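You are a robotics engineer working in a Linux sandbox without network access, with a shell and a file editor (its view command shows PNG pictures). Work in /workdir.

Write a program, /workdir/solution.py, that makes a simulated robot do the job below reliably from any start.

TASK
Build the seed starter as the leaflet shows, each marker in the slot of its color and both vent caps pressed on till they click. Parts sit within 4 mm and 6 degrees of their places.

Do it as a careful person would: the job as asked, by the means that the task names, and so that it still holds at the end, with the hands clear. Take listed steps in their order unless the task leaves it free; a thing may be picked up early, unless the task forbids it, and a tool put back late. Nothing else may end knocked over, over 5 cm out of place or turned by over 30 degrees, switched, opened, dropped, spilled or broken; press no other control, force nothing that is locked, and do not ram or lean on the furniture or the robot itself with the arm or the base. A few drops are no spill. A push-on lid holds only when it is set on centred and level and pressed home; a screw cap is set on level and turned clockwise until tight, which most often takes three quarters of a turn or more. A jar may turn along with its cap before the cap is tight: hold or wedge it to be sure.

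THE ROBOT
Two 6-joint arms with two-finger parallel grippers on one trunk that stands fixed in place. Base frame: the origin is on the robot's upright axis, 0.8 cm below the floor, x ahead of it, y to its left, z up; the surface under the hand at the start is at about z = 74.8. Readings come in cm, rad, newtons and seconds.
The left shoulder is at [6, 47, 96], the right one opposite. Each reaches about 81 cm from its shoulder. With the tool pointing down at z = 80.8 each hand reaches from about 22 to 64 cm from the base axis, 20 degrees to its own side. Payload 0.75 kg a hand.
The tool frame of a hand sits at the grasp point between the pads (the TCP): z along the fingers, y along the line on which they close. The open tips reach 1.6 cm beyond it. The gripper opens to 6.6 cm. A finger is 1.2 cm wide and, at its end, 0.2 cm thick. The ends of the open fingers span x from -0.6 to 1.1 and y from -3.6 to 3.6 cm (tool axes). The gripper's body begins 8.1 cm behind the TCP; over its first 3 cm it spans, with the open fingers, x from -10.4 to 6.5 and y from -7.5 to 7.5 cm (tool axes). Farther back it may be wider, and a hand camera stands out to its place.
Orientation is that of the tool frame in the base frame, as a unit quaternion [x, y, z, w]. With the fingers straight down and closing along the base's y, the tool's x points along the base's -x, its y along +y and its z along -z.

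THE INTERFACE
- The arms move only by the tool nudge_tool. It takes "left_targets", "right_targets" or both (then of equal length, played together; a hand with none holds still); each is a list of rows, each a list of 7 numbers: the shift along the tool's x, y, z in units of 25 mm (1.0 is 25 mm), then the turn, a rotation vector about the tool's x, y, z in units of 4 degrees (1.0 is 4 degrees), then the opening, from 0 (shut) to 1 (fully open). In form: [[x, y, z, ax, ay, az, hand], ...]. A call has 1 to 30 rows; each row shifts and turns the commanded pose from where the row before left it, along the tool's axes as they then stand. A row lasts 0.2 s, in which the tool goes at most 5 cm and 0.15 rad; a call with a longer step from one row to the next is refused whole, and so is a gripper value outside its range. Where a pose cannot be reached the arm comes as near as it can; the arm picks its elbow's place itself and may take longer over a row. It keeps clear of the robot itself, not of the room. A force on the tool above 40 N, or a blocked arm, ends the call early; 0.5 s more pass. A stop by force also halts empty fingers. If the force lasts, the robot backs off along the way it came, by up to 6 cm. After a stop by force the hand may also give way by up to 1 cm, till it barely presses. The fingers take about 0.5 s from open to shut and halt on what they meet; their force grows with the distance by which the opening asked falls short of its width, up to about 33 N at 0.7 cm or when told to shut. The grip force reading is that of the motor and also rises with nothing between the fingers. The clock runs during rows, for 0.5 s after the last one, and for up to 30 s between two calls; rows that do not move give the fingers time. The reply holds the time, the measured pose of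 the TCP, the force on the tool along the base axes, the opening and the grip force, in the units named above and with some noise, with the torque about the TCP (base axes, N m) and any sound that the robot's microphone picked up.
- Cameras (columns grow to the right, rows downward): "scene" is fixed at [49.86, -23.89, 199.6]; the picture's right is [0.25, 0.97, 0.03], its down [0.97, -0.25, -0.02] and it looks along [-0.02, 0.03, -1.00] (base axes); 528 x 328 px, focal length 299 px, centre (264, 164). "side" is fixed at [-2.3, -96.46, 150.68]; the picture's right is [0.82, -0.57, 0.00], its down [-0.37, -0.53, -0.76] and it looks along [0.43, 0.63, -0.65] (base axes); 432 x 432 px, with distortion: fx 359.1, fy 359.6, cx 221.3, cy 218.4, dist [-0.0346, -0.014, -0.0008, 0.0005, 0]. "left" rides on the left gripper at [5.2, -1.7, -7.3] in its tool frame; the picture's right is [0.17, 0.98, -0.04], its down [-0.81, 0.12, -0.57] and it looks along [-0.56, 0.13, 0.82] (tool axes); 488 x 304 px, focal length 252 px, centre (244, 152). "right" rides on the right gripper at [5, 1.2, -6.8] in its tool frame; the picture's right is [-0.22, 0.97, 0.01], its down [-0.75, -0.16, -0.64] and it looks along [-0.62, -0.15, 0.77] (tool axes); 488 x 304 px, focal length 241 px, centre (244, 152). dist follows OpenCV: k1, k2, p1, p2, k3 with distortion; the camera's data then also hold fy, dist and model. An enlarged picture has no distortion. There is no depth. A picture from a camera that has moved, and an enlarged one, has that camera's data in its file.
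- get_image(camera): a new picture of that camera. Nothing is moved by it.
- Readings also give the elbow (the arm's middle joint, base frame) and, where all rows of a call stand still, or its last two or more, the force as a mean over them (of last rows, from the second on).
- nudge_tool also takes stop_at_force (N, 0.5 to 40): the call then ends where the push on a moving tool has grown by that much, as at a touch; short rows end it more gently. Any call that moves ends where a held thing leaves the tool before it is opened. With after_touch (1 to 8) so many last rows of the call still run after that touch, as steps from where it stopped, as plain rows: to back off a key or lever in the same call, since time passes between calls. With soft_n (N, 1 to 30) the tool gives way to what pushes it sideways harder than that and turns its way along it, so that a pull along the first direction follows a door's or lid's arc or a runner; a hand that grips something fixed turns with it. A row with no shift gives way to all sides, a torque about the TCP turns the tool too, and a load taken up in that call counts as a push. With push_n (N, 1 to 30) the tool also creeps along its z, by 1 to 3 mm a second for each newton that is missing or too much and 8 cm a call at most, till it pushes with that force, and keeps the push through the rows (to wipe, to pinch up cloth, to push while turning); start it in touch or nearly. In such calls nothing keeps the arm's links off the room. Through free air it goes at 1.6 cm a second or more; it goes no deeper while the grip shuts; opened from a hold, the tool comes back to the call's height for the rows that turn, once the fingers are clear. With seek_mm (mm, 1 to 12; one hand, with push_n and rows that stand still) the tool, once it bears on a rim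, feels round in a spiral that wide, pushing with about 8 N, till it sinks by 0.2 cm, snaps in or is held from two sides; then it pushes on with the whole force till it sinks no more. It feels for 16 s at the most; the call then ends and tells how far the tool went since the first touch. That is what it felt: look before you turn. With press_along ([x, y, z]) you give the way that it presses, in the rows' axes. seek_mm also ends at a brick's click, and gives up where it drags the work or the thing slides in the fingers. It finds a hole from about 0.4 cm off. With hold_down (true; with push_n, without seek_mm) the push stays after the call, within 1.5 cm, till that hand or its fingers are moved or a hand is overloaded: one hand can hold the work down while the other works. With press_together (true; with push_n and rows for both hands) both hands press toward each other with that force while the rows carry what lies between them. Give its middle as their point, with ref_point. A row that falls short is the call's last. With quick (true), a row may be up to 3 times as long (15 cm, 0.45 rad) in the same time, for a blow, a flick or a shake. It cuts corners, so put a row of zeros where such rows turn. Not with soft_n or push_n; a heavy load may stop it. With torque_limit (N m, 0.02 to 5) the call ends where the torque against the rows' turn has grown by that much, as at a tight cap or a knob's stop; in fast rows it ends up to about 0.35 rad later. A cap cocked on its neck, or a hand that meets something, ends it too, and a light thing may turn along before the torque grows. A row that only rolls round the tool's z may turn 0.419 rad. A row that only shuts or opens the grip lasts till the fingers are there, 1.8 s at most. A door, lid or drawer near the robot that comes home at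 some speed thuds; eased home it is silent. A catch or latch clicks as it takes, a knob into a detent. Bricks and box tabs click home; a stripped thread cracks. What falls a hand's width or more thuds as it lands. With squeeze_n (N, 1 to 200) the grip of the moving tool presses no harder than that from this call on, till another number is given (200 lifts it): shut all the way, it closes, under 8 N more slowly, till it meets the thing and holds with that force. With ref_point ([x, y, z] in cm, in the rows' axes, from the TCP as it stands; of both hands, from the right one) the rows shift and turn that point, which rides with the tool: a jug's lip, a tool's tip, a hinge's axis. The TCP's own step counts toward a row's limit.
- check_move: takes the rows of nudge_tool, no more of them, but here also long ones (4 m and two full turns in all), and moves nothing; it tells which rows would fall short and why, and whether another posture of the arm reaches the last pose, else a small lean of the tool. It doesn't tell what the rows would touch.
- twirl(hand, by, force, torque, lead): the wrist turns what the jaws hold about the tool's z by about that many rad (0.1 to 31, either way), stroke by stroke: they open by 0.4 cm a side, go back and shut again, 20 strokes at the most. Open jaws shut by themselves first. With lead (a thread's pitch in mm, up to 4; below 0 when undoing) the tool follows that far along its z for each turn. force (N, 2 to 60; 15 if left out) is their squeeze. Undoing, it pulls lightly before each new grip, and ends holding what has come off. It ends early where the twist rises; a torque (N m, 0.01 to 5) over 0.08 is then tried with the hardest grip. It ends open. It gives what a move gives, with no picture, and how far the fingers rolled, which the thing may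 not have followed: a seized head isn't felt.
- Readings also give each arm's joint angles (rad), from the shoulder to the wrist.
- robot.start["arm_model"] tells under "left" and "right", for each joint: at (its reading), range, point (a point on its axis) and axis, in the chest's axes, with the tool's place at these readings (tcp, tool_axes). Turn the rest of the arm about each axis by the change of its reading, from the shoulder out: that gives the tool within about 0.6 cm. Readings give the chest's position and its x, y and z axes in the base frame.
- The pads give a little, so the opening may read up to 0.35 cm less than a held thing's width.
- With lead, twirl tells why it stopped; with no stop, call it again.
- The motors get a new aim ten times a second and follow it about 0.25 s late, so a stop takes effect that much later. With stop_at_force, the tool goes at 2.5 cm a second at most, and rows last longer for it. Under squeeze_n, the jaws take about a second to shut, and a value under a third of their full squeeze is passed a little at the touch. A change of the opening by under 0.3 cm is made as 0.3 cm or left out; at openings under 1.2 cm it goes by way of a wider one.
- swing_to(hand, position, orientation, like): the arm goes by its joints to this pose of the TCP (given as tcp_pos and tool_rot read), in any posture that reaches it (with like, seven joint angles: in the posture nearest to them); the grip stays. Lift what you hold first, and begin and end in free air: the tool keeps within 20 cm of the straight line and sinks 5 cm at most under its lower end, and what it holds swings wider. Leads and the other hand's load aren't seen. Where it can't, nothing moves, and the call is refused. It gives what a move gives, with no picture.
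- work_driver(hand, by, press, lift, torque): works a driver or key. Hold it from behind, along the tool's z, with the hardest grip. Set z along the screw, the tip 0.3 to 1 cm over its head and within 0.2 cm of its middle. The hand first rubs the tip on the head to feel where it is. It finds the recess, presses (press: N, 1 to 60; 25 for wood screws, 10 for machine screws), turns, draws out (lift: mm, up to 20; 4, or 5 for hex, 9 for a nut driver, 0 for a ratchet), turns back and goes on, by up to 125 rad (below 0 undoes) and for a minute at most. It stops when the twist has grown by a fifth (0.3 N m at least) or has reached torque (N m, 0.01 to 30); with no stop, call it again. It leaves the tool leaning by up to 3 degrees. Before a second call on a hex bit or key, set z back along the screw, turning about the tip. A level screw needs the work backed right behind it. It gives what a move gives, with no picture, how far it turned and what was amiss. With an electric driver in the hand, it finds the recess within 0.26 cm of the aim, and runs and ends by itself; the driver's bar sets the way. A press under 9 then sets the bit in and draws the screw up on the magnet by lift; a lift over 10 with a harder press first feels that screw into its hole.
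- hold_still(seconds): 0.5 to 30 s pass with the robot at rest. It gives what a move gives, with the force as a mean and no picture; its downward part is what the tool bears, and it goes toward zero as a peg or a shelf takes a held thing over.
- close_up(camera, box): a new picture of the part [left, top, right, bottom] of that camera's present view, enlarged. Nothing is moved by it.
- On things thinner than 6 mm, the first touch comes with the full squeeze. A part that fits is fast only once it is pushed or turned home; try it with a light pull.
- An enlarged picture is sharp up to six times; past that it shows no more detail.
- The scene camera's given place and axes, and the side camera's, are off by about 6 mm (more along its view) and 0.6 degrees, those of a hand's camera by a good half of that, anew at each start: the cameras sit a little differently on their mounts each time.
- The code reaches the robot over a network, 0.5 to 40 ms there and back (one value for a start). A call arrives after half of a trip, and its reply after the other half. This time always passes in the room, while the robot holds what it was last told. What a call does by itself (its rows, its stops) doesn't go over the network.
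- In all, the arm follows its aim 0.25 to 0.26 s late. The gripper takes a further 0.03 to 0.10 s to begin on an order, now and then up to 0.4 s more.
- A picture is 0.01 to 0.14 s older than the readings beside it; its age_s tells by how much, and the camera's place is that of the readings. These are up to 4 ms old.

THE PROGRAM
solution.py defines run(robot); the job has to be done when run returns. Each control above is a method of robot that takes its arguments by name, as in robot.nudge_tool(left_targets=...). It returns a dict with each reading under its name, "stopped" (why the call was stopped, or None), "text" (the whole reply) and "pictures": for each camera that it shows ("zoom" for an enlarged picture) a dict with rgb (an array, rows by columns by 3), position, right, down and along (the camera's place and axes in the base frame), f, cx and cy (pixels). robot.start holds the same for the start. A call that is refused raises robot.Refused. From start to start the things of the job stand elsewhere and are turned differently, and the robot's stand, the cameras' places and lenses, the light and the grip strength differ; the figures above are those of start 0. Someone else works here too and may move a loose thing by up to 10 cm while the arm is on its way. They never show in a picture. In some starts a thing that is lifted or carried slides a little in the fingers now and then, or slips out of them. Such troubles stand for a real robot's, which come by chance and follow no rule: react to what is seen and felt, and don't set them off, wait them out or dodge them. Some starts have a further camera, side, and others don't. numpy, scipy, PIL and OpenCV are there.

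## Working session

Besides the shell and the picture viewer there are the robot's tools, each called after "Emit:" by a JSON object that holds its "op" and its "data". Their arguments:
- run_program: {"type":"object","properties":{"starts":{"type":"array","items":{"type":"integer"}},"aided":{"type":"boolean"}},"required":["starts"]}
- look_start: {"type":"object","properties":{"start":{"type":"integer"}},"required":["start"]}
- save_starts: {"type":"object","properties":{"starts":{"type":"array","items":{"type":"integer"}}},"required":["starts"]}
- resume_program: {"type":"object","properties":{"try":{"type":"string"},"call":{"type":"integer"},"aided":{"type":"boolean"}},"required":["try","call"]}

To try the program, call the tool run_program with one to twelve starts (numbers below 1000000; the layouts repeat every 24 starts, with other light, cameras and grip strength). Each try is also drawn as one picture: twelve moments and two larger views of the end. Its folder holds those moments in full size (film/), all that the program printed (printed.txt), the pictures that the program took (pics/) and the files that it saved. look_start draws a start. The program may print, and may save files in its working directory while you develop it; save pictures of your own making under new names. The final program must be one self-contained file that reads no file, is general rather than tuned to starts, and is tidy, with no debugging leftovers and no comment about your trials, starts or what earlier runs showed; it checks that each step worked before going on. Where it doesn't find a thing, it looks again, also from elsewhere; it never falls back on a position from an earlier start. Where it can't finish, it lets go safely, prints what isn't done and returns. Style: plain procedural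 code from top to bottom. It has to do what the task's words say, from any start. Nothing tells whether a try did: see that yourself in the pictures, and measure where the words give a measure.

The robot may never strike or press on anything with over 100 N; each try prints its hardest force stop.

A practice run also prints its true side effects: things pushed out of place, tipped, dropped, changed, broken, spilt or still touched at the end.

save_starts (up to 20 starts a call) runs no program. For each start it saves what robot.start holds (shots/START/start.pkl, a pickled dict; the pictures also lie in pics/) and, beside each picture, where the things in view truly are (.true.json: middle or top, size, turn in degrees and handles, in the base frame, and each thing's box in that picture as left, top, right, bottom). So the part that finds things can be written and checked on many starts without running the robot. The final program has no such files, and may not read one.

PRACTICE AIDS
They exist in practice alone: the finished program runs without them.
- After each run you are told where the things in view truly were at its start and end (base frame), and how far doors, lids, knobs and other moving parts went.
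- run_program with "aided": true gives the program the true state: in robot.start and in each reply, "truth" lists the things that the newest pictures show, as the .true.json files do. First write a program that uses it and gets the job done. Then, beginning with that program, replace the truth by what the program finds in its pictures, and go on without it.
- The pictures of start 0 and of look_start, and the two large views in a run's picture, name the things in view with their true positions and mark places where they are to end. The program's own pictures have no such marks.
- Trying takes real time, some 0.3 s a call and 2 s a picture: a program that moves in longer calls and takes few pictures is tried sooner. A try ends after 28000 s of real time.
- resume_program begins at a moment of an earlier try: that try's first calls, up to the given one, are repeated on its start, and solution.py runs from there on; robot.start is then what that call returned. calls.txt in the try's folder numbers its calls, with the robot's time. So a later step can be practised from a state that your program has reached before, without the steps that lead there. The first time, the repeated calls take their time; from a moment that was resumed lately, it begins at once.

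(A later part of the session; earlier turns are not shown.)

```bash
cd /workdir && cat src/e_plan.py
```

```text
# ---------------------------------------------------------------- planning grips and paths

# For each kind of part, in the leaflet's order: what takes it, where, at what height, and how deep it goes in.
SEATS = {
    "leg": ("reservoir", SOCKETS, 0.3, 1.5), "deck": ("reservoir", [(0, 0)], 4.35, 1.2),
    "pot": ("deck", HOLES, -3.87, 4.37), "marker": ("deck", SLOTS, 0.5, 1.18),
    "dome": ("deck", [(0, 0)], 0.5, 0.6), "cap": ("dome", RINGS, 7.25, 0.8),
}
APPROACH = {kind: (5.6 if kind == "dome" else seat[3]) + 2 for kind, seat in SEATS.items()}
# A pot is held so far down that it has to be let go a little above its seat.
DROP = {"pot": 1.0}
PINCH = np.array([0.3, 0.0, 0.9])
HOVER = pose(-4.5 * UP)
KNUCKLES = np.array([(0, 2.3, -9), (0, -2.3, -9)])
RELAY_COST = 2.0
MAP_CORNER, MAP_CELLS, CELL = np.array([-30.0, -100.0]), (650, 950), 0.2
HAND_BODY = np.array([(x, y, -7.9) for x in (-1.9, 0, 1.9) for y in np.linspace(-7.5, 7.5, 9)]
                     + [(x, y, -9.6) for x in (-10.5, -8.5, -6.5, -4) for y in (-2.3, 0, 2.3)]
                     + [(x, y, z) for x in (4, 6.2) for y in (-2.5, 0, 2.5) for z in (-6.8, -9)]
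                     + [(x, y, z) for x in (-2.6, 0, 2.6) for y in (-5, -2.5, 0, 2.5, 5) for z in (-5.5,)]
                     + [(x, y, z) for x in (-3, 3) for y in (-3, 3) for z in (-14, -20)])


# Where the pads pinch a part to lift it or to slide it, the turn of the hand, the width between the pads, a drawback.
CROSSWISE, BY_THE_TIPS = np.pi / 2, 1.5
HOLDS = {
    "leg": [((0, 0, 3.25), 0, 1.4, 0), ((0, 0, 3.65), 0, 1.4, BY_THE_TIPS)],
    "pot": [((0, 0, 4.6), 0, 4.9, 0), ((0, 0, 5.4), 0, 5.0, 0.7), ((0, 0, 5.75), 0, 5.0, BY_THE_TIPS)],
    "cap": [((0, 0, 1.0), 0, 3.1, 0), ((0, 0, 0.95), 0, 3.1, BY_THE_TIPS)],
    "marker": [((0, 0, 4.6), 0, 0.3, 0)],
    "deck": [((0, 0, 1.55), 0, 0.8, 0), ((0, 0, 1.55), CROSSWISE, 5.0, 0.6)],
    "dome": [((0, 0, 8.3), 0, 1.5, 0), ((0, 0, 8.3), CROSSWISE, 4.3, 0.5)],
}
TOW_HOLDS = {
    "reservoir": [((x, 9.1, 1.9), 0, 0.6, abs(x) / 25) for x in (-9, -4.5, 0, 4.5, 9)]
    + [((12.6, y, 1.9), CROSSWISE, 0.6, abs(y) / 25) for y in (-6.5, 0, 6.5)],
    "deck": HOLDS["deck"] + [((x, y, 1.55), yaw, width, 0.3) for x, y in SLOTS[:3] for yaw, width in ((0, 1.0), (CROSSWISE, 1.9))],
    "dome": HOLDS["dome"] + [((*RINGS[0], 8.2), yaw, 2.2, 0.6) for yaw in np.arange(0, 6.2, 0.52)],
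}


def pose_of(thing):
    return pose_of(thing["host"]) @ thing["seat"] if thing.get("host") else thing["pose"]


def put(thing, T):
    """Note where a thing is; whatever it is built into goes with it."""
    if thing.get("host"):
        put(thing["host"], T @ inv(thing["seat"]))
    else:
        thing["pose"] = T


def all_of(world, *kinds):
    return [thing for thing in world["things"] if thing["kind"] in kinds]


def loose(world, *kinds):
    return [thing for thing in all_of(world, *kinds) if not thing.get("host")]


def host_for(world, kind):
    return all_of(world, SEATS[kind][0])[0]


def seat_poses(world, kind):
    _, places, height, _ = SEATS[kind]
    return [sized(world, flat(x, y, height)) for x, y in places]


def open_seats(world, kind):
    filled = [thing["number"] for thing in all_of(world, kind) if thing.get("host")]
    return [number for number in range(len(SEATS[kind][1])) if number not in filled]


def is_lying(thing):
    return tilt_of(pose_of(thing)) > 0.8


def suits(thing, number):
    return thing["kind"] != "marker" or thing["colour"] == COLOURS[number]


def symmetries(kind):
    return swivel(np.arange(24) * np.pi / 12 if kind in ("leg", "pot", "cap") else np.array([0, np.pi]))


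def grips_for(world, thing, sliding=False):
    """Ways to hold a part. Each lists tool poses in the part's frame that are alike by the part's symmetry."""
    kind, lying = thing["kind"], is_lying(thing)
    leans = np.arange(-5, 7) if kind in LARGE else np.arange(-7, 14) if lying else np.arange(-6, 10)
    best_view = {"leg": 0.3, "marker": 0.2, "cap": 0.2}.get(kind, 0.1)
    grips = []
    for (point, yaw, width, drawback), lean in itertools.product((TOW_HOLDS if sliding else HOLDS)[kind], leans / 8):
        grip = hand_pose(np.multiply(point, world["scale"]), yaw, lean) @ pose(-PINCH - 0.4 * (drawback == BY_THE_TIPS) * UP)
        blind = kind in ("leg", "marker") and lean < 0
        slant = (2.5 if kind in AMOUNTS else 6) * (lean - best_view) ** 2
        grips.append({"poses": symmetries(kind) @ grip, "width": width * world["scale"], "cost": drawback + blind + min(slant, 5)})
    return grips


def map_cells(points):
    return ((points[..., :2] - MAP_CORNER) / CELL).round().astype(np.int32).clip(0, np.array(MAP_CELLS, np.int32) - 1)


def map_value(grid, points):
    cells = map_cells(points)
    return grid[cells[..., 0], cells[..., 1]]


def paint(grid, corners, value):
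    return cv2.fillConvexPoly(grid, cv2.convexHull(map_cells(corners)[:, ::-1].copy()), float(value))


def widened(grid, reach):
    return cv2.dilate(grid, cv2.getStructuringElement(cv2.MORPH_ELLIPSE, (2 * round(reach / CELL) + 1,) * 2))


def lumps_of(world, thing):
    return [carry(pose_of(thing), lump * world["scale"]) for lump in LUMPS[thing["kind"]]]


def footprint(world):
    return np.vstack([lump for thing in world["things"] for lump in lumps_of(world, thing)])


def map_room(world, leaflet):
    """Heights of what is fixed. The hands stay near the robot and the part of the table on which things have stood."""
    corners = np.vstack([world["corners"], footprint(world)])
    trunk = block(20, 59, [83.5], x=-5)
    room = paint(np.full(MAP_CELLS, world["table"], np.float32), trunk, 83.5)
    if leaflet is not None:
        a, b, c, _ = cv2.boxPoints(cv2.minAreaRect(np.float32(leaflet[:, :2])))
        back = max([unit(b - a), unit(a - b), unit(c - b), unit(b - c)], key=lambda way: way[0])
        depth = (np.moveaxis(np.indices(MAP_CELLS), 0, -1) * CELL + MAP_CORNER) @ back - (leaflet[:, :2] @ back).min()
        sheet = paint(np.zeros(MAP_CELLS, np.uint8), np.vstack([leaflet[:, :2], leaflet[:, :2] + 25 * back]), 1)
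        room += np.float32(sheet * np.clip(1.2 * depth, 0, 25))
    open_air = paint(np.ones(MAP_CELLS, np.uint8), np.vstack([corners, trunk]), 0)
    room[cv2.distanceTransform(open_air, cv2.DIST_L2, 3) * CELL > 10] = 130
    world["room"] = room


def height_maps(world, without=None):
    """Heights of everything, widened a little for the fingers, and more and more for the hand."""
    heights = np.zeros(MAP_CELLS, np.float32)
    lumps = [lump for thing in world["things"] if thing is not without for lump in lumps_of(world, thing)]
    for lump in sorted(lumps, key=lambda lump: lump[:, 2].max()):
        paint(heights, lump, lump[:, 2].max())
    return [widened(np.maximum(heights, world["room"]), reach) for reach in (0.2, 0.7, 1.4)]


def headroom(heights, poses, points):
    points = carry_all(poses, points)
    return (points[..., 2] - map_value(heights, points)).min(-1)


def finger_points(opening):
    shares = np.array([0, 0.12, 0.25, 0.4, 0.6, 0.8, 1])[:, None, None]
    return np.vstack([((1 - shares) * part["corners"][:4] + shares * part["corners"][4:]).reshape(-1, 3) for part in finger_shape(opening)])


def trunk_room(poses):
    """How far the hand is above the margin that the robot keeps around its trunk."""
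    knuckles = carry_all(poses, KNUCKLES)
    return np.where(knuckles[..., 0] < 22.6, knuckles[..., 2] - 92, np.inf).min(-1)


def shortfall(arm, poses):
    """How far an arm stays from tool poses that it cannot take."""
    return apart(poses, tool_at(arm, np.clip(angles_for(arm, poses, LOWEST[2]), LOWEST, HIGHEST))) + np.clip(-trunk_room(poses), 0, None)


def strain(arm, poses):
    """How awkward tool poses are for an arm; endless where it cannot take them."""
    q = angles_for(arm, poses)
    room = np.minimum(q - LOWEST, HIGHEST - q)
    cost = 6 * (np.clip(0.35 - room, 0, None) ** 2).sum(-1) + 0.05 * q[..., 3] ** 2 + 0.02 * q[..., 5] ** 2 + 1.5 * burden(q)[..., 3] ** 2
    return np.where((room.min(-1) < 0) | (trunk_room(poses) < 0), np.inf, cost)


def failed_near(arm, poses, radius):
    """Whether something went wrong before at about these tool poses."""
    return np.any([apart(T, poses) < radius for T in arm["failures"][-6:]], axis=0)


def hand_cost(arm, maps, poses, opening, lift):
    """Cost of working at these tool poses with the jaws so far open, and of lifting from them."""
    cost = np.maximum.reduce([strain(arm, poses), strain(arm, poses @ HOVER), strain(arm, raised(poses, lift))])
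    cost += 8 * poses[..., 2, 1] ** 2
    able = np.isfinite(cost)
    if able.any():
        fingers = finger_points(min(opening, FULL_OPENING))
        clear = (headroom(maps[0], poses[able], fingers) > 0.05) & (headroom(maps[2], poses[able], HAND_BODY) > 0.5)
        tight = (headroom(maps[1], poses[able], fingers) < 0.05) * 0.5 + (headroom(maps[2], poses[able], fingers) < 0.05) * 0.15
        cost[able] += np.where(clear, tight, np.inf) + 0.6 * failed_near(arm, poses[able], 4)
    return cost


def cost_table(world, maps, grips, places, slack, lift):
    """Costs by place, arm, grip and pose of that grip."""
    return np.stack([np.stack([hand_cost(arm, maps, np.array(places)[:, None] @ grip["poses"], grip["width"] + slack, lift)
                               + grip["cost"] / 2 for grip in grips], 1) for arm in world["arms"]], 1)


def best_transfer(world, thing, grips, start, end, place):
    """The cheapest arm and grip for taking a thing to a place, given the cost tables of both ends."""
    total = start.min(-1) + end.min(-1)
    a, g = np.unravel_index(total.argmin(), total.shape)
    return {"cost": total[a, g], "thing": thing, "arm": world["arms"][a], "grip": grips[g]["poses"][start[a, g].argmin()],
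            "width": grips[g]["width"], "place": place}


def free_spots(world, thing, maps):
    """Poses in which a thing can rest on the table with room around it: standing, and lying if it lies now."""
    kind, spots = thing["kind"], []
    vacant = (maps[2] < world["table"] + 0.2) & (world["top"] > 0)
    for rest in RESTS[kind] if is_lying(thing) else [np.eye(4)]:
        half = abs(carry(rest, LUMPS[kind][0])).max(0) * world["scale"] + 0.8 * (kind not in LARGE)
        x, y, yaw = np.meshgrid(np.arange(20, 70, 2.5), np.arange(-70, 60, 2.5), np.arange(0, 6.2, 0.52) if np.ptp(half[:2]) > 0.5 else 0)
        feet = flat(x.ravel(), y.ravel(), world["table"], yaw.ravel())
        under = carry_all(feet, np.array([(u, v, 0) for u in np.linspace(-1, 1, 13) for v in np.linspace(-1, 1, 9)]) * half)
        spots += list(feet[map_value(vacant, under).all(-1)] @ sized(world, rest))
    return np.reshape(spots, (-1, 4, 4))


def plan_relay(world, thing, place, coming=()):
    """Plan to set a small thing on a free spot from which some arm can take it to the place, past the things to come."""
    maps, grips = height_maps(world, thing), grips_for(world, thing)
    later = height_maps(dict(world, things=[*world["things"], *coming]), thing)
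    spots = free_spots(world, thing, later)
    if not len(spots):
        return None
    way = size((spots - pose_of(thing))[:, :2, 3]) + size((spots - place)[:, :2, 3])
    nearest = np.argsort(way + 25 * tilt_of(spots))[:400]
    start = cost_table(world, maps, grips, [pose_of(thing)], 1.8, 3)[0]
    end = cost_table(world, maps, grips, [place], 0.8, APPROACH[thing["kind"]])[0].min(-1)
    between = cost_table(world, later, grips, spots[nearest], 1.8, 3)
    total = 0.6 * (start.min(-1) + between.min(-1)).min((1, 2)) + (end + between.min(-1)).min((1, 2)) + way[nearest] / 60
    plan = best_transfer(world, thing, grips, start, between[total.argmin()], spots[nearest[total.argmin()]])
    return dict(plan, cost=total.min()) if np.isfinite(total.min()) else None


def plan_slide(world, thing, cost_at):
    """Plan to slide a large part to where cost_at is low, and name the small things in the way. None if it had better stay."""
    half = np.vstack(LUMPS[thing["kind"]]).max(0)[:2] * world["scale"]
    x, y, yaw = np.meshgrid(np.arange(-24, 7, 1.5), np.arange(-18, 19, 1.5), np.arange(-7, 8) * 0.2)
    moves = np.c_[x.ravel(), y.ravel(), yaw.ravel()]
    ways = np.r_[thing["pose"][:2, 3], yaw_of(thing["pose"])] + np.linspace(0, 1, 9)[:, None] * moves[:, None]
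    ways = flat(ways[..., 0], ways[..., 1], world["table"], ways[..., 2])
    able = ~moves.any(1) | map_value(world["top"], carry_all(ways[:, -1], block(*half - 1.5, [0]))).all(-1)
    ways, cost = ways[able], (size(moves * [1, 1, 15]) / 25 + moves.any(1) * 1.5)[able]
    others, backward, blocks = [other for other in loose(world, *LUMPS) if other is not thing], inv(ways), []
    for other in others:
        beyond = abs(carry_all(backward, lumps_of(world, other)[0])[..., :2]) - half + 1
        gaps = size(beyond.clip(0)).min(-1) - 1
        blocks.append(gaps.min(1) < min(1.3, gaps[0, 0] - 0.1))
        cost += np.where(blocks[-1], RELAY_COST if other["kind"] in AMOUNTS and can_take(world, other) else np.inf, 0)
    able = np.isfinite(cost)
    cost[able] += cost_at(ways[able, -1])
    grips = grips_for(world, thing, sliding=True)
    for index in np.argsort(cost)[:min(able.sum(), 60)]:
        if np.allclose(ways[index, 0], ways[index, -1]):
            break
        staying = [other for other, blocked in zip(others, blocks) if not blocked[index]]
        table = cost_table(world, height_maps(dict(world, things=staying)), grips, ways[index], 1.8, 1).max(0)
        a, g, k = np.unravel_index(table.argmin(), table.shape)
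        if table.min() < 2.5:
            return {"thing": thing, "arm": world["arms"][a], "grip": grips[g]["poses"][k], "width": grips[g]["width"],
                    "way": ways[index], "blocking": [other for other, blocked in zip(others, blocks) if blocked[index]]}
    return None


def can_take(world, thing, coming=()):
    maps = height_maps(dict(world, things=[*world["things"], *coming]), thing)
    return cost_table(world, maps, grips_for(world, thing), [pose_of(thing)], 1.8, 3).min() < (2.5 if coming else np.inf)


def seating_costs(world, kind, grips, places):
    """How awkward it would be to set a part at these places, by arm and grip, with nothing in the way."""
    costs = np.zeros(places.shape[:-2] + (2, len(grips)))
    for (a, arm), (g, grip) in itertools.product(enumerate(world["arms"]), enumerate(grips)):
        if kind in AMOUNTS:
            x, y, z = np.moveaxis(places[..., None, :3, 3], -1, 0)
            poses = flat(x, y, z, np.arctan2(y - arm["shoulder"][1], x - arm["shoulder"][0])) @ grip["poses"][0]
        else:
            poses = places[..., None, :, :] @ grip["poses"]
        costs[..., a, g] = np.maximum(strain(arm, poses), strain(arm, raised(poses, APPROACH[kind]))).min(-1) + grip["cost"] / 2
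    return costs


def building_cost(world, sites):
    """How hard the rest of the job would be with the reservoir at each of these sites."""
    total, frames = np.zeros(len(sites)), {"reservoir": sites}
    for kind, (host, *_) in SEATS.items():
        seats, things = frames[host][:, None] @ seat_poses(world, kind), [thing for thing in loose(world, kind) if not is_lying(thing)]
        frames[kind], costs = seats[:, 0], np.zeros((len(sites), len(things), seats.shape[1]))
        if not things:
            continue
        grips = grips_for(world, things[0])
        ends = seating_costs(world, kind, grips, flat(1, 0, 0) @ seats)
        for row, thing in enumerate(things):
            start = cost_table(world, height_maps(world, thing), grips, [thing["pose"]], 1.8, 3)[0].min(-1)
            nearest = np.argmin([size(arm["shoulder"] - thing["pose"][:3, 3]) for arm in world["arms"]])
            detour = 2 * (ends[:, :, nearest].min(2) if kind in LARGE else ends.min((2, 3))) + RELAY_COST * (1 if kind in AMOUNTS else 2)
            costs[:, row] = np.minimum((ends + start).min((2, 3)), detour).clip(0, 40)
            costs[:, row, [not suits(thing, number) for number in range(seats.shape[1])]] = 99
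        total += [table[linear_sum_assignment(table)].sum() for table in costs]
    return total


def clear_for(world, slide, site):
    """Plan to move a small thing that is in the way of a slide, or that the finished build would put out of reach. Else the slide."""
    track = [dict(slide["thing"], pose=T) for T in slide["way"]] if slide else []
    for thing in loose(world, *AMOUNTS):
        build = {"kind": "dome" if thing["kind"] == "cap" else "deck", "pose": raised(site, 5.5 * world["scale"])}
        blocking = slide and any(thing is other for other in slide["blocking"])
        if blocking or not can_take(world, thing, [build]):
            relay = plan_relay(world, thing, raised(site, 8), track + [build])
            if relay:
                return relay
    return None if slide and slide["blocking"] else slide


def plan_site(world):
    """Plan the next move that brings the reservoir and the parts within good reach. None when they are."""
    reservoir = all_of(world, "reservoir")[0]
    slide = plan_slide(world, reservoir, lambda sites: building_cost(world, sites))
    return clear_for(world, slide, slide["way"][-1] if slide else reservoir["pose"])


def plan_transfers(world, thing):
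    """The best plan for taking a thing straight to each of the open seats of its kind."""
    kind, maps, grips = thing["kind"], height_maps(world, thing), grips_for(world, thing)
    numbers = open_seats(world, kind)
    places = [raised(pose_of(host_for(world, kind)) @ seat_poses(world, kind)[number], DROP.get(kind, 0)) for number in numbers]
    start = cost_table(world, maps, grips, [thing["pose"]], 1.8, 3)[0]
    ends = cost_table(world, maps, grips, places, 0.8, APPROACH[kind])
    return [dict(best_transfer(world, thing, grips, start, end, place), number=number) for number, end, place in zip(numbers, ends, places)]


def plan_handover(world, marker):
    """Plan to stand a marker in another colour's slot, from which some arm can take it to its own."""
    others, plans = [thing for thing in world["things"] if thing is not marker], []
    for plan in plan_transfers(world, marker):
        onward = plan_transfers(dict(world, things=others), dict(marker, pose=plan["place"]))
        plans += [dict(plan, cost=plan["cost"] + step["cost"]) for step in onward if suits(marker, step["number"])]
    return min(plans, key=lambda plan: plan["cost"])


def plan_detour(world, direct):
    """A first move that makes an awkward transfer easier, or None."""
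    thing, place = direct["thing"], direct["place"]
    if thing["kind"] in LARGE and thing["pose"][2, 3] < world["table"] + 0.8:
        maps, grips = height_maps(world, thing), grips_for(world, thing)
        end = cost_table(world, maps, grips, [place], 0.8, APPROACH[thing["kind"]])[0].min(-1)
        slide = plan_slide(world, thing, lambda poses: (cost_table(world, maps, grips, poses, 1.8, 3).min(-1) + end).min((1, 2)).clip(0, 40))
        return slide and clear_for(world, slide, all_of(world, "reservoir")[0]["pose"])
    relay = plan_handover(world, thing) if thing["kind"] == "marker" else plan_relay(world, thing, place)
    return relay if relay and relay["cost"] + RELAY_COST < direct["cost"] else None


def plan_next(world, kind):
    """Plan the next move toward filling the open seats for this kind of part. What is left on the build comes first."""
    things = loose(world, kind)
    plans = [plan_transfers(world, thing) for thing in [thing for thing in things if thing["pose"][2, 3] > world["table"] + 3.5 or thing.get("fallen")] or things]
    costs = [[min(plan["cost"], 2 * RELAY_COST) if suits(plan["thing"], plan["number"]) else 99 for plan in row] for row in plans]
    matched = [plans[row][column] for row, column in zip(*linear_sum_assignment(costs)) if costs[row][column] < 99] if plans else []
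    for plan in sorted(matched, key=lambda plan: (plan["cost"] < 1.5 * RELAY_COST and plan["arm"]["parked"], -plan["cost"])):
        detour = plan["cost"] > 1.5 * RELAY_COST and plan_detour(world, plan)
        if detour or np.isfinite(plan["cost"]):
            return detour or plan
    return None
```

```bash
cd /workdir && cat src/h_calib.py; cat dev/pp; sed -n 1,200p src/c_vision.py
```

```text
# ---------------------------------------------------------------- learning the errors of arms and cameras

TABLE_GUESS = 74.8
SCENE_DOUBT = np.array([0.5, 0.5, 0.9, 0.008, 0.008, 0.008, 1.5])


def dropped(eye, seen, height):
    """The level pose at this height that lies on the same ray from the eye as the pose seen."""
    ray = eye[:3, :3] @ seen[:3, 3]
    return flat(*eye[:3, 3] + ray * (height - eye[2, 3]) / ray[2], yaw_of(eye @ seen))


def calibrate(world, sightings):
    """Fit the errors of the arms and of the scene camera, the table's height and the parts' size to the sightings."""
    scene, doubt = world["scene"], np.r_[ARM_DOUBT, ARM_DOUBT, SCENE_DOUBT]
    from_above = inv(scene["place"])
    yardstick = from_above @ all_of(world, "reservoir")[0]["pose"]

    def unpack(x):
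        *arm_errors, rest = np.split(x * doubt, [len(ARM_DOUBT), 2 * len(ARM_DOUBT)])
        eye, table = scene["read"] @ pose(rest[:3], rest[3:6]), TABLE_GUESS + rest[6]
        distances = [size((dropped(*view[:1], yardstick, view[1]) - view[0])[:3, 3]) for view in ((eye, table), (scene["place"], world["table"]))]
        return arm_errors, eye, table, world["scale"] * distances[0] / distances[1]

    def misfit(x):
        arm_errors, eye, table, scale = unpack(x)
        misses = [x]
        for arm, errors in zip(world["arms"], arm_errors):
            own = [sighting for sighting in sightings if sighting["arm"] is arm]
            if own:
                cameras = tool_at(arm, np.array([sighting["q"] for sighting in own]), errors) @ arm["mount"]
                expected = inv(cameras) @ [dropped(eye, from_above @ sighting["thing"]["pose"], table) for sighting in own]
                expected[:, :3, 3] *= [[sighting["scale"] / scale] for sighting in own]
                miss = twist(expected @ inv([sighting["seen"] for sighting in own]))
                miss = np.einsum("nij,nj->ni", [sighting["trust"] for sighting in own], miss)
                misses.append((miss / (1 + (size(miss) / 6) ** 2)[:, None] ** 0.25).ravel())
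        return np.concatenate(misses)

    world["errors"] = least_squares(misfit, world["errors"], ftol=1e-3, max_nfev=15).x
    arm_errors, eye, table, scale = unpack(world["errors"])
    for arm, errors in zip(world["arms"], arm_errors):
        arm["errors"] = errors
    for thing in world["things"]:
        foot = flat(*thing["pose"][:2, 3], world["table"])
        thing["pose"] = dropped(eye, from_above @ foot, table) @ inv(foot) @ thing["pose"]
    scene["place"], world["table"], world["scale"] = eye, table, scale


def viewpoints(world, arm, count):
    """Poses, as unlike as can be, from which the hand's camera has one of the large parts in view."""
    heights = np.maximum(widened(height_maps(world)[2], 2), world["table"] + 8)
    options = []
    for thing, yaw, lean, distance in itertools.product(all_of(world, *LARGE), np.arange(0, 6.2, 0.52), (-0.35, 0, 0.35, 0.7), (23, 31)):
        T = hand_pose(thing["pose"][:3, 3] + (thing["kind"] == "dome") * 4 * UP, yaw, lean)
        T = T @ pose(-carry(arm["mount"], distance * unit([0, -0.25, 1])))
        if strain(arm, T) < 0.9 and headroom(heights, T, hand_points(world, arm)) > 3:
            options.append((thing, T))
    if not options:
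        return []
    spots = angles_for(arm, np.array([T for _, T in options])) * [3, 2.5, 1.5, 0.8, 1, 0.35]
    order = [size(spots - np.median(spots, axis=0)).argmin()]
    while len(order) < min(count, len(options)):
        order.append(size(spots[:, None] - spots[order]).min(1).argmax())
    for k in range(1, len(order)):
        order[k:] = sorted(order[k:], key=lambda index: size((spots[index] - spots[order[k - 1]]) * [1, 1, 1, 1, 1, 3]))
    return [options[index] for index in order]


def sight(world, arm, thing, radius):
    """Measure a large part with the hand's camera, for the calibration."""
    pictures, shape = look(world, arm), shape_of(world, thing)
    slack = (5, 5, 5, 0.2, 0.2, 0.3)
    found = locate(pictures, shape, thing["pose"], slack, radius, np.linspace(-0.05, 0.05, 2 * round(radius) + 1) * radius)
    found = locate(pictures, shape, found["pose"], slack)
    if found["share"] < 0.55 or found["count"] < 80:
        return None
    seen = inv(pictures[0]["place"]) @ found["pose"]
    turn = seen[:3, :3]
    lever = np.block([[turn, np.cross(seen[:3, 3], turn.T).T], [0 * turn, turn]])
    scatter = lever @ inv(found["weight"] + np.eye(6)) @ lever.T + np.diag(np.repeat([0.05, 0.002], 3) ** 2)
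    return {"arm": arm, "q": arm["q"], "thing": thing, "seen": seen, "scale": world["scale"], "trust": np.linalg.cholesky(inv(scatter)).T}


def get_bearings(world):
    """Find the parts, then show the large ones to both hands until the arms' errors are known."""
    for arm in world["arms"]:
        mount_camera(arm)
        measure_play(arm)
    for _ in range(3):
        view = overview(world)
        world["scale"] = find_scale(world, view)
        if world["scale"]:
            break
    else:
        return False
    survey(world, view)
    sightings = []
    for _ in range(3):
        lacking = [arm for arm in world["arms"] if sum(sighting["arm"] is arm for sighting in sightings) < 6]
        if not lacking:
            break
        for arm in lacking:
            for thing, T in viewpoints(world, arm, 9):
                if travel(world, arm, T):
                    sighting = sight(world, arm, thing, 2 if sum(other["arm"] is arm for other in sightings) > 3 else 5)
                    if sighting:
                        sightings.append(sighting)
                        calibrate(world, sightings)
        survey(world)
        sightings = [sighting for sighting in sightings if any(sighting["thing"] is thing for thing in world["things"])]
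        calibrate(world, sightings)
    world["corners"] = footprint(world)
    world["top"] = widened(paint(np.zeros(MAP_CELLS, np.uint8), world["corners"], 1), 0.6)
    return bool(sightings)


cd /workdir/dev; python3 p1.py $(seq 24 35) > /tmp/p1a.txt 2>&1 & python3 p1.py $(seq 36 47) > /tmp/p1b.txt 2>&1; wait; cat /tmp/p1a.txt /tmp/p1b.txt | cut -c1-200
# ---------------------------------------------------------------- fitting shapes to pictures

SHARP_EDGE = 0.06


def make_picture(data):
    u, _, vt = np.linalg.svd(np.column_stack([data["right"], data["down"], data["along"]]))
    place = pose(data["position"])
    place[:3, :3] = u @ vt
    rgb = np.asarray(data["rgb"], np.float32)
    hue = colour_space(cv2.GaussianBlur(rgb, (0, 0), 0.7))
    return {"rgb": rgb, "hue": hue, "tones": {"any": hue}, "screens": [],
            "f": data["f"], "centre": np.array([data["cx"], data["cy"]]) - 0.5, "read": place, "place": place}


def colour_space(rgb):
    """Red against green, yellow against blue, and a little lightness, all in logarithms."""
    return np.log(np.asarray(rgb, np.float32) + 12) @ np.float32([[1, 0.4, 0.15], [-1, 0.4, 0.15], [0, -0.8, 0.15]])


def likeness(picture, tone):
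    if tone not in picture["tones"]:
        colour, weight = TONES[tone]
        gloom = (tone == "pale") * (2.0 - picture["hue"][..., 2]).clip(0)
        picture["tones"][tone] = -size((picture["hue"] - colour_space(colour)) * np.float32([1, 1, weight])) - gloom
    return picture["tones"][tone]


def project(picture, points):
    seen = carry(inv(picture["place"]), points)
    return picture["centre"] + picture["f"] * seen[..., :2] / np.maximum(seen[..., 2:], 0.3)


def ray_hit(picture, pixels, height):
    rays = np.insert((np.asarray(pixels, float) - picture["centre"]) / picture["f"], 2, 1, axis=-1) @ picture["place"][:3, :3].T
    return picture["place"][:3, 3] + rays * (height - picture["place"][2, 3]) / rays[..., 2:]


def sample(image, pixels):
    pixels = pixels.astype(np.float32)
    return cv2.remap(image, pixels[..., 0], pixels[..., 1], cv2.INTER_LINEAR, borderMode=cv2.BORDER_REPLICATE)


def within(picture, pixels, margin=3):
    return ((pixels > margin) & (pixels < np.array(picture["rgb"].shape[1::-1]) - 1 - margin)).all(-1)


def silhouette(picture, T, corners):
    """Outline of a convex piece: its corners in order, their pixels, and the outward normals of its sides."""
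    corners = corners[carry(inv(picture["place"]) @ T, corners)[:, 2] > 0.8]
    if len(corners) < 3:
        return None
    pixels = project(picture, carry(T, corners))
    order = cv2.convexHull(pixels.astype(np.float32), returnPoints=False)[:, 0]
    sides = np.roll(pixels[order], -1, 0) - pixels[order]
    return corners[order], pixels[order], unit(sides[:, ::-1] * [1, -1])


def outside(outline, pixels):
    return (pixels @ outline[2].T - (outline[1] * outline[2]).sum(1)).max(-1)


def hide(picture, shape, T):
    """Note that this shape stands in front of whatever else is sought in the picture."""
    picture["screens"] += filter(None, (silhouette(picture, T, part["corners"]) for part in shape))


def trace(picture, shape, T, spacing=5.0):
    """Points along the visible edges of a shape: place in the shape, pixel, outward normal, index of the piece."""
    outlines = [silhouette(picture, T, part["corners"]) for part in shape]
    eye = carry(inv(T), picture["place"][:3, 3])
    found = [(np.zeros((0, 3)), np.zeros((0, 2)), np.zeros((0, 2)), np.zeros(0, int))]
    for index, (part, outline) in enumerate(zip(shape, outlines)):
        if outline is None or part["tone"] is None:
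            continue
        corners, pixels, normals = outline
        run = np.r_[0, np.cumsum(np.linalg.norm(np.roll(pixels, -1, 0) - pixels, axis=1))]
        count = int(np.clip(run[-1] / spacing, 10, 400))
        at = np.interp((np.arange(count) + 0.5) / count * run[-1], run, np.arange(len(run)))
        side = np.minimum(at.astype(int), len(corners) - 1)
        points = corners[side] + (np.roll(corners, -1, 0) - corners)[side] * (at - side)[:, None]
        pixels = project(picture, carry(T, points))
        keep = within(picture, pixels)
        if not keep.any():
            continue
        for other, cover in zip(shape, outlines):
            if other is not part and cover is not None and other["rank"] >= max(part["rank"], 1) and not other["through"]:
                if other["facing"] is None or (eye - other["corners"][0]) @ other["facing"] > 0:
                    keep &= outside(cover, pixels) > 0.7
        if part["through"] and outlines[index + part["through"]] is not None:
            keep &= outside(outlines[index + part["through"]], pixels) < 0.2
        for screen in picture["screens"]:
            keep &= outside(screen, pixels) > picture["f"] / 100
        found.append((points[keep], pixels[keep], normals[side][keep], np.full(keep.sum(), index)))
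    return [np.concatenate(column) for column in zip(*found)]


def find_edges(picture, shape, pixels, normals, pieces, reach):
    """How far out along each normal the piece's tone ends, and how sharply."""
    steps = np.arange(-reach - 2.5, reach + 2.6, 0.5)
    lines = pixels[:, None] + steps[:, None] * normals[:, None]
    tones = np.array([part["tone"] for part in shape])[pieces]
    fall = np.zeros((len(lines), len(steps) - 10), np.float32)
    for tone in set(tones):
        profile = sample(likeness(picture, tone), lines[tones == tone])
        drop = profile[:, 2:-8] - profile[:, 8:-2]
        fall[tones == tone] = size(drop) if tone == "any" else drop
    best = np.argmax(np.sqrt(np.maximum(fall, 0)) * np.exp(-0.4 * (steps[5:-5] / reach) ** 2), axis=1)
    rows, near = np.arange(len(best)), best[:, None] + np.arange(11)
    colours = sample(picture["rgb"], lines[rows[:, None], near])
    change = (np.diff(colours, axis=1) * unit(colours[:, 8] - colours[:, 2])[:, None]).sum(-1).clip(1e-3) ** 2
    return (change * (steps[near[:, :-1]] + 0.25)).sum(1) / change.sum(1), fall[rows, best]


def fit(pictures, shape, T, slack, reaches=(6, 3, 2), guess=None):
    """Pull a shape's edges onto the pictures. slack: how far it may be from guess, along and about its own axes."""
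    guess = T if guess is None else guess
    prior = np.diag(np.array(slack, float) ** -2)
    result = {"pose": T, "share": 0.0, "count": 0, "weight": np.zeros((6, 6))}
    for reach in reaches:
        slopes, gaps, widths, falls = [], [], [], []
        for picture in pictures:
            points, pixels, normals, pieces = trace(picture, shape, T)
            if len(points):
                view = inv(picture["place"]) @ T
                seen = carry(view, points)
                zoom = picture["f"] / seen[:, 2]
                gap, fall = find_edges(picture, shape, pixels, normals, pieces, round(reach * max(1, np.median(zoom) / 35)))
                push = np.c_[normals, -(normals * seen[:, :2]).sum(1) / seen[:, 2]] * zoom[:, None] @ view[:3, :3]
                slopes.append(np.c_[push, np.cross(points, push)])
                gaps.append(gap), widths.append(0.4 + 0.012 * zoom), falls.append(fall)
        if sum(map(len, gaps)) < 8:
            return dict(result, share=0.0, count=0)
        slopes, gaps, widths, falls = map(np.concatenate, (slopes, gaps, widths, falls))
        sharp = np.clip(falls / SHARP_EDGE - 0.5, 0, 1)
        step = np.zeros(6)
        for loose in (reach, reach / 2, reach / 3, reach / 4):
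            miss = (gaps - slopes @ step) / widths
            trust = sharp / (1 + (miss / max(1.0, loose)) ** 2) ** 1.5 / widths ** 2
            trust *= min(0.5, 40 / (sharp.sum() + 1))
            weight = slopes.T @ (slopes * trust[:, None])
            step = np.linalg.solve(weight + prior, slopes.T @ (trust * gaps) + prior @ twist(inv(T) @ guess))
        T = T @ pose(step[:3], step[3:])
        matched = (abs(miss) < 2) & (falls > SHARP_EDGE)
        result = {"pose": T, "share": matched.mean(), "count": matched.sum(), "weight": weight}
    return result


def search(picture, shape, T, radius, turns=(0.0,), axis=2):
    """Coarse search: slide the shape by up to radius across one of its axes and try some turns about that axis."""
    view = inv(picture["place"]) @ T
    points = trace(picture, shape, T, 12)[0]
    middle = points.mean(0) if len(points) else shape[0]["corners"].mean(0)
    zoom = picture["f"] / np.linalg.norm(carry(view, middle))
    count = int(np.clip(radius * zoom / 1.5, 2, 14))
    blur = max(1, round(0.6 * radius * zoom / count))
    grid = np.mgrid[-count:count + 1, -count:count + 1].reshape(2, -1).T / count
    grid = grid[(grid ** 2).sum(1) < 1.1]
    shifts = np.insert(grid * radius, axis, 0, axis=1) @ T[:3, :3].T
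    slopes = {}
    for tone in {part["tone"] for part in shape} - {None}:
        if (tone, blur) not in picture["tones"]:
            soft = np.atleast_3d(cv2.GaussianBlur(likeness(picture, tone), (0, 0), blur))
            slope = np.stack(np.gradient(soft, axis=(1, 0)), -1) * np.float32(-2.5 * blur)
            picture["tones"][tone, blur] = np.take_along_axis(slope, size(slope).argmax(-1)[..., None, None], 2)[:, :, 0] if tone == "any" else slope[:, :, 0]
        slopes[tone] = picture["tones"][tone, blur]
    best, best_score = T, 0.0
    for turn in turns:
        turned = T @ swivel(turn, axis)
        points, _, normals, pieces = trace(picture, shape, turned, 12)
        if len(points) < 6:
            continue
        pixels = project(picture, carry(turned, points)[:, None] + shifts)
        tones = np.array([part["tone"] for part in shape])[pieces]
        fall = np.zeros(pixels.shape[:2])
        for tone in set(tones):
            fall[tones == tone] = (sample(slopes[tone], pixels[tones == tone]) * normals[tones == tone, None]).sum(-1)
        fall[tones == "any"] = abs(fall[tones == "any"])
        score = (fall / (abs(fall) + 0.15) * within(picture, pixels)).mean(0) * (1 - 0.15 * (grid ** 2).sum(1))
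        if score.max() > best_score:
            best, best_score = pose(shifts[score.argmax()]) @ turned, score.max()
    return best


def locate(pictures, shape, T, slack, radius=0.0, turns=(0.0,), axis=2, pivot=None):
    """Find a shape near the pose T. Search and slack go by the axes of the pivot, which is T if left out."""
    pivot = T if pivot is None else pivot
    local = inv(pivot) @ T
    shape = moved(shape, local)
    start = search(pictures[0], shape, pivot, radius, turns, axis) if radius else pivot
    found = fit(pictures, shape, start, slack, guess=pivot)
    return dict(found, pose=found["pose"] @ local)
```

Emit:
{"op": "run_program", "data": {"starts": [3,11,18,19,4,5]}}

```text
start 3: the program ran to its end; ended at 1363 s after 907 calls; force stops 1, the hardest at 42 N; side effects: none; picture: runs/032_start3/film.png
truly, at the start (base frame, cm): water reservoir middle [44.9, -0.2, 75.5], turned -88.0 degrees; deck leg middle [64.9, 1.1, 76.6], turned 59.0 degrees; deck leg middle [36.6, -28.3, 76.6], turned -8.0 degrees; deck leg middle [38.9, -18.1, 76.6], turned 126.0 degrees; deck leg middle [56.4, -34.0, 76.6], turned -105.0 degrees; pot deck middle [47.8, 32.6, 75.3], turned -84.0 degrees; sown pot middle [29.7, 5.2, 77.1], turned 78.0 degrees; tomato marker middle [49.2, -33.6, 77.6], turned -99.0 degrees; sown pot middle [32.7, 19.1, 77.1], turned -87.0 degrees; squash marker middle [51.1, -21.0, 77.6], turned -99.0 degrees; sown pot middle [25.8, 38.6, 77.1], turned 17.0 degrees; basil marker middle [47.6, -41.9, 77.6], turned -99.0 degrees; sown pot middle [60.2, 15.5, 77.1], turned 73.0 degrees; carrot marker middle [50.4, -25.2, 77.6], turned -99.0 degrees; sown pot middle [26.5, 27.7, 77.1], turned -105.0 degrees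; radish marker middle [48.2, -37.7, 77.6], turned -99.0 degrees
truly, at the end (base frame, cm): water reservoir middle [43.1, -1.2, 75.5], turned -121.0 degrees; deck leg middle [45.6, 10.1, 77.0], turned 120.0 degrees; deck leg middle [51.8, 6.4, 77.0], turned 48.0 degrees; deck leg middle [40.7, -12.3, 77.0], turned 123.0 degrees; deck leg middle [34.5, -8.6, 77.0], turned -76.0 degrees; pot deck middle [43.2, -1.1, 79.7], turned -121.0 degrees; sown pot middle [42.9, -8.9, 77.5], turned 104.0 degrees; tomato marker middle [52.8, 1.2, 81.7], turned -121.0 degrees; sown pot middle [49.8, 2.9, 77.5], turned -40.0 degrees; squash marker middle [49.3, -4.7, 81.7], turned -121.0 degrees; sown pot middle [36.7, -5.3, 77.5], turned -130.0 degrees; basil marker middle [45.8, -10.6, 81.7], turned -121.0 degrees; sown pot middle [46.4, -3.0, 77.5], turned 86.0 degrees; carrot marker middle [40.3, 8.6, 81.7], turned -121.0 degrees; sown pot middle [43.6, 6.5, 77.5], turned -76.0 degrees; radish marker middle [36.8, 2.7, 81.7], turned -121.0 degrees
Not built in: 1 x cap

start 11: the program ran to its end; ended at 1003 s after 723 calls; force stops 1, the hardest at 40 N; side effects: none; picture: runs/032_start11/film.png
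truly, at the start (base frame, cm): water reservoir middle [44.3, -4.0, 75.5], turned 3.0 degrees; deck leg middle [48.6, -23.9, 76.5], turned 99.0 degrees; deck leg middle [64.3, 2.9, 76.5], turned 52.0 degrees; deck leg middle [46.3, -30.0, 76.5], turned 64.0 degrees; deck leg middle [46.8, -37.6, 76.5], turned -124.0 degrees; pot deck middle [53.4, 34.9, 75.3], turned 112.0 degrees; sown pot middle [29.5, 16.4, 77.0], turned -175.0 degrees; tomato marker middle [37.9, -23.7, 77.5], turned -82.0 degrees; sown pot middle [39.0, 17.5, 77.0], turned -45.0 degrees; squash marker middle [37.3, -19.7, 77.5], turned -82.0 degrees; sown pot middle [39.4, 35.5, 77.0], turned 154.0 degrees; basil marker middle [39.9, -39.5, 77.5], turned -82.0 degrees; sown pot middle [28.9, 29.9, 77.0], turned 49.0 degrees; carrot marker middle [39.3, -35.5, 77.5], turned 98.0 degrees; sown pot middle [41.2, 29.2, 77.0], turned -70.0 degrees; radish marker middle [39.1, -31.5, 77.5], turned 98.0 degrees
truly, at the end (base frame, cm): water reservoir middle [41.3, 0.5, 75.5], turned 48.0 degrees; deck leg middle [31.9, -4.9, 76.9], turned 114.0 degrees; deck leg middle [45.6, 10.4, 76.9], turned -4.0 degrees; deck leg middle [37.0, -9.5, 76.9], turned 95.0 degrees; deck leg middle [50.7, 5.8, 76.9], turned -140.0 degrees; pot deck middle [41.4, 0.6, 79.5], turned 48.0 degrees; sown pot middle [34.6, -1.9, 77.4], turned 161.0 degrees; tomato marker middle [31.8, 0.5, 81.4], turned -132.0 degrees; sown pot middle [48.3, 3.0, 77.4], turned -40.0 degrees; squash marker middle [36.5, 5.0, 81.4], turned -132.0 degrees; sown pot middle [43.2, 7.6, 77.4], turned 139.0 degrees; basil marker middle [40.8, 9.8, 81.4], turned -132.0 degrees; sown pot middle [38.8, 2.8, 77.4], turned -99.0 degrees; carrot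 marker middle [42.2, -9.0, 81.4], turned 48.0 degrees; sown pot middle [43.8, -1.8, 77.4], turned -51.0 degrees; radish marker middle [46.6, -4.2, 81.4], turned 48.0 degrees
The seed starter is built.

start 18: the program ran to its end; ended at 1066 s after 773 calls; force stops 0; side effects: none; picture: runs/032_start18/film.png
truly, at the start (base frame, cm): water reservoir middle [47.9, -7.4, 75.0], turned -84.0 degrees; deck leg middle [62.9, -2.4, 76.0], turned 129.0 degrees; deck leg middle [32.8, -52.9, 76.0], turned -161.0 degrees; deck leg middle [31.2, -33.4, 76.0], turned -142.0 degrees; pot deck middle [73.9, 24.5, 74.8], turned 83.0 degrees; sown pot middle [34.0, -15.8, 76.5], turned -3.0 degrees; tomato marker middle [39.1, -39.3, 77.0], turned -106.0 degrees; sown pot middle [59.6, 4.6, 76.5], turned -117.0 degrees; squash marker middle [42.3, -28.1, 77.0], turned -106.0 degrees; sown pot middle [32.9, -0.3, 76.5], turned -15.0 degrees; basil marker middle [36.6, -46.7, 77.0], turned -106.0 degrees; sown pot middle [64.1, -12.5, 76.5], turned -135.0 degrees; carrot marker middle [41.2, -31.8, 77.0], turned -106.0 degrees; sown pot middle [34.5, 18.5, 76.5], turned -63.0 degrees; radish marker middle [37.7, -43.0, 77.0], turned -106.0 degrees; sown pot middle [53.9, 10.3, 76.5], turned -84.0 degrees
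truly, at the end (base frame, cm): water reservoir middle [43.6, -7.1, 75.0], turned -117.0 degrees; deck leg middle [51.1, 0.3, 76.4], turned 179.0 degrees; deck leg middle [36.0, -14.5, 76.4], turned 109.0 degrees; deck leg middle [45.1, 3.4, 76.4], turned -1.0 degrees; deck leg middle [42.0, -17.6, 76.4], turned -161.0 degrees; pot deck middle [43.6, -7.1, 78.9], turned 63.0 degrees; sown pot middle [46.6, -8.5, 76.9], turned -45.0 degrees; tomato marker middle [35.0, -9.8, 80.8], turned -117.0 degrees; sown pot middle [43.6, -0.2, 76.9], turned -108.0 degrees; squash marker middle [37.5, -4.0, 80.8], turned -117.0 degrees; sown pot middle [43.8, -14.2, 76.9], turned -13.0 degrees; basil marker middle [40.7, 1.5, 80.8], turned -117.0 degrees; sown pot middle [49.5, -3.0, 76.9], turned -162.0 degrees; carrot marker middle [46.5, -15.7, 80.8], turned -117.0 degrees; sown pot middle [40.6, -5.5, 76.9], turned 130.0 degrees; radish marker middle [49.8, -10.2, 80.8], turned -117.0 degrees
The seed starter is built.

start 19: the program ran to its end; ended at 773 s after 495 calls; force stops 0; side effects: none; picture: runs/032_start19/film.png
truly, at the start (base frame, cm): water reservoir middle [55.8, -21.8, 75.6], turned 75.0 degrees; deck leg middle [43.7, -36.0, 76.7], turned 59.0 degrees; deck leg middle [28.3, -38.5, 76.7], turned -168.0 degrees; deck leg middle [31.1, -66.4, 76.7], turned -159.0 degrees; deck leg middle [22.8, -52.4, 76.7], turned -123.0 degrees; pot deck middle [72.0, 15.2, 75.4], turned -75.0 degrees; sown pot middle [41.1, 2.3, 77.2], turned 87.0 degrees; tomato marker middle [36.1, -46.3, 77.7], turned -90.0 degrees; sown pot middle [44.1, 11.5, 77.2], turned -44.0 degrees; squash marker middle [36.0, -33.7, 77.7], turned -90.0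 degrees; sown pot middle [57.7, -0.6, 77.2], turned -57.0 degrees; basil marker middle [35.9, -54.7, 77.7], turned -90.0 degrees; sown pot middle [49.6, 4.5, 77.2], turned 66.0 degrees; carrot marker middle [36.0, -37.9, 77.7], turned -90.0 degrees; sown pot middle [50.8, 30.4, 77.2], turned 55.0 degrees; radish marker middle [35.8, -50.5, 77.7], turned -90.0 degrees
truly, at the end (base frame, cm): water reservoir middle [45.0, -7.6, 75.6], turned 74.0 degrees; deck leg middle [45.5, -19.0, 77.1], turned 119.0 degrees; deck leg middle [51.4, 1.8, 77.1], turned -61.0 degrees; deck leg middle [38.6, -17.0, 77.1], turned -156.0 degrees; deck leg middle [44.5, 3.8, 77.1], turned 83.0 degrees; pot deck middle [44.9, -7.5, 79.8], turned -106.0 degrees; sown pot middle [50.6, -39.9, 77.2], turned 72.0 degrees; tomato marker middle [36.1, -46.3, 77.7], turned -90.0 degrees; sown pot middle [44.1, 11.5, 77.2], turned -44.0 degrees; squash marker middle [36.0, -33.7, 77.7], turned -90.0 degrees; sown pot middle [60.2, -20.1, 77.2], turned -101.0 degrees; basil marker middle [35.9, -54.7, 77.7], turned -90.0 degrees; sown pot middle [53.2, 10.1, 77.2], turned 66.0 degrees; carrot marker middle [36.0, -37.9, 77.7], turned -90.0 degrees; sown pot middle [50.8, 30.4, 77.2], turned 55.0 degrees; radish marker middle [35.8, -50.5, 77.7], turned -90.0 degrees
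Not built in: 1 x deck, 6 x pot, 6 x marker, 1 x dome, 2 x cap

start 4: the program ran to its end; ended at 1425 s after 918 calls; force stops 0; side effects: none; picture: runs/032_start4/film.png
truly, at the start (base frame, cm): water reservoir middle [57.5, 1.1, 76.4], turned 16.0 degrees; deck leg middle [51.9, -28.4, 77.5], turned -155.0 degrees; deck leg middle [38.4, -20.6, 77.5], turned -106.0 degrees; deck leg middle [36.9, 5.2, 77.5], turned -89.0 degrees; deck leg middle [55.6, -32.1, 77.5], turned -21.0 degrees; pot deck middle [56.6, 48.1, 76.2], turned -179.0 degrees; sown pot middle [27.8, 49.6, 78.0], turned 53.0 degrees; tomato marker middle [43.9, -23.2, 78.5], turned -73.0 degrees; sown pot middle [32.5, 15.4, 78.0], turned 167.0 degrees; squash marker middle [40.3, -11.2, 78.5], turned -73.0 degrees; sown pot middle [40.1, 34.4, 78.0], turned -162.0 degrees; basil marker middle [42.7, -19.2, 78.5], turned -73.0 degrees; sown pot middle [31.7, 34.1, 78.0], turned -58.0 degrees; carrot marker middle [41.5, -15.2, 78.5], turned -73.0 degrees; sown pot middle [52.3, 19.9, 78.0], turned -97.0 degrees; radish marker middle [46.2, -31.2, 78.5], turned -73.0 degrees
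truly, at the end (base frame, cm): water reservoir middle [42.1, 4.4, 76.4], turned 85.0 degrees; deck leg middle [37.5, -6.0, 77.9], turned -160.0 degrees; deck leg middle [39.6, 15.4, 77.9], turned -16.0 degrees; deck leg middle [46.7, 14.7, 77.9], turned -122.0 degrees; deck leg middle [44.7, -6.7, 77.9], turned 52.0 degrees; pot deck middle [42.1, 4.3, 80.6], turned 84.0 degrees; sown pot middle [39.2, 11.4, 78.4], turned 14.0 degrees; tomato marker middle [34.1, -1.7, 82.6], turned -96.0 degrees; sown pot middle [38.5, 4.6, 78.4], turned 178.0 degrees; squash marker middle [35.2, 4.9, 82.6], turned -96.0 degrees; sown pot middle [46.5, 10.7, 78.4], turned -177.0 degrees; basil marker middle [35.9, 11.7, 82.6], turned -96.0 degrees; sown pot middle [37.7, -2.2, 78.4], turned -87.0 degrees; carrot marker middle [48.8, -3.2, 82.6], turned -96.0 degrees; sown pot middle [45.1, -2.8, 78.4], turned -141.0 degrees; radish marker middle [49.5, 3.5, 82.6], turned -96.0 degrees
Not built in: 1 x dome, 2 x cap

start 5: the program ran to its end; ended at 1303 s after 961 calls; force stops 2, the hardest at 40 N; side effects: none; picture: runs/032_start5/film.png
truly, at the start (base frame, cm): water reservoir middle [55.4, 5.5, 75.7], turned 171.0 degrees; deck leg middle [36.2, -2.2, 76.8], turned -118.0 degrees; deck leg middle [46.0, -32.6, 76.8], turned -29.0 degrees; deck leg middle [59.1, -7.7, 76.8], turned 10.0 degrees; deck leg middle [43.8, -39.0, 76.8], turned 162.0 degrees; pot deck middle [53.0, 37.2, 75.6], turned -63.0 degrees; sown pot middle [29.2, 19.3, 77.2], turned -125.0 degrees; tomato marker middle [47.7, -22.2, 77.7], turned -75.0 degrees; sown pot middle [34.3, 9.7, 77.2], turned 69.0 degrees; squash marker middle [44.6, -10.8, 77.7], turned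 -75.0 degrees; sown pot middle [25.5, 31.9, 77.2], turned 93.0 degrees; basil marker middle [49.5, -29.8, 77.7], turned -75.0 degrees; sown pot middle [39.9, 22.9, 77.2], turned -38.0 degrees; carrot marker middle [45.6, -14.6, 77.7], turned -75.0 degrees; sown pot middle [36.9, 34.3, 77.2], turned -94.0 degrees; radish marker middle [48.5, -26.0, 77.7], turned -75.0 degrees
truly, at the end (base frame, cm): water reservoir middle [38.8, 21.2, 75.7], turned 35.0 degrees; deck leg middle [28.6, 18.1, 77.1], turned -135.0 degrees; deck leg middle [45.1, 29.7, 77.1], turned -101.0 degrees; deck leg middle [32.5, 12.6, 77.1], turned 98.0 degrees; pot deck middle [40.9, 22.7, 79.5], turned -178.0 degrees; sown pot middle [35.1, 19.5, 77.6], turned 66.0 degrees; tomato marker middle [27.2, 12.5, 74.5], turned -94.0 degrees; sown pot middle [41.2, 26.7, 78.0], turned 171.0 degrees; squash marker middle [36.8, 11.0, 75.9], turned 14.0 degrees; sown pot middle [41.3, 19.4, 77.6], turned -133.0 degrees; basil marker middle [46.5, 16.8, 79.4], turned 91.0 degrees; sown pot middle [47.1, 26.4, 78.6], turned 119.0 degrees; carrot marker middle [43.5, -15.5, 77.7], turned -68.0 degrees; sown pot middle [47.8, 20.0, 77.9], turned 44.0 degrees; radish marker middle [47.5, -26.6, 77.7], turned -68.0 degrees; sown pot middle [34.5, 26.1, 77.6], turned -116.0 degrees
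Not built in: 6 x marker, 1 x dome, 2 x cap
```

```bash
cd /workdir && ./s 032
```

```text
3: | | | legL> capL> capR> resR> | legR.f legR.f legR. legL. | decL. | potL. potL. potL. potL. potL. potR. | redR. oraR. yelRs. limR. pinR. bluR. | domR.f.f.f | capL.f.f.f.f.f.f[place!@783][42N@784][set_down!@784][stop 1 (left hand): the force on the tool changed@785] |21 capR..p(snap)p |21 |21 |21 |21 |21 |21 1968s Not built in: 1 x cap
4: | | | potL> potL> legL> capL> capL> resL> | resR> | legR.f.f. legR.f legR. legL.f | decL. | potL. potL. potL. potL.f potL. potL. | bluRss. bluL. pinRs.. limR... oraRs. yelRs. redR. | | | | | | | | 1575s Not built in: 1 x dome, 2 x cap
5: |21 |21 | potL> legL> capR> resL>[PICK!@121] | legL> legR> legR> legR. legL. legL. legL.f | potL> resL> | decL.f | potL. potL. potL. potL. potL. potL. | limR. limLss[place!@573]s[40N@579] | yelL[PICK!@593] | yelLssss[place!@648][40N@654] | redR[place!@710] | bluR[place!@770] | bluR[place!@830] | bluR[place!@890] | bluR[place!@951] 1475s Not built in: 6 x marker, 1 x dome, 2 x cap
11: | | | resL> | legL.f legR. legR.f legR. | decL[PICK!@206] | decL. | potL. potL. potL. potL. potL. potL. | limR. bluR. yelRs. pinR. oraR[40N@504][PICK!@508] | oraR[PICK!@523] | oraR[PICK!@536] | oraR. redR. | domR.f | capR..(snap)p capR..p(snap)p 1076s The seed starter is built.
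18: | | | potR> resR> | legR.f legR.f legR. legR.ff | decL> | decL. | potL.[place!@306] | potR. potR. potR. potR. potL. potL. | bluR. limRs. pinR. redR. oraRs.[unseated@579].[unseated@594]s.. yelR. | domR.f | capL..p(snap)p capL..p(snap)p 1203s The seed starter is built.
19: | | | | potR> capR> capR> resR> | potL> potR> resR> | legR.f legR[PICK!@258] | legR.ff legR. legR.fff | decL> | decL.[place!@411] | decR[PICK!@427] |21 |21 |21 |21 |21 |21 788s Not built in: 1 x deck, 6 x pot, 6 x marker, 1 x dome, 2 x cap
```

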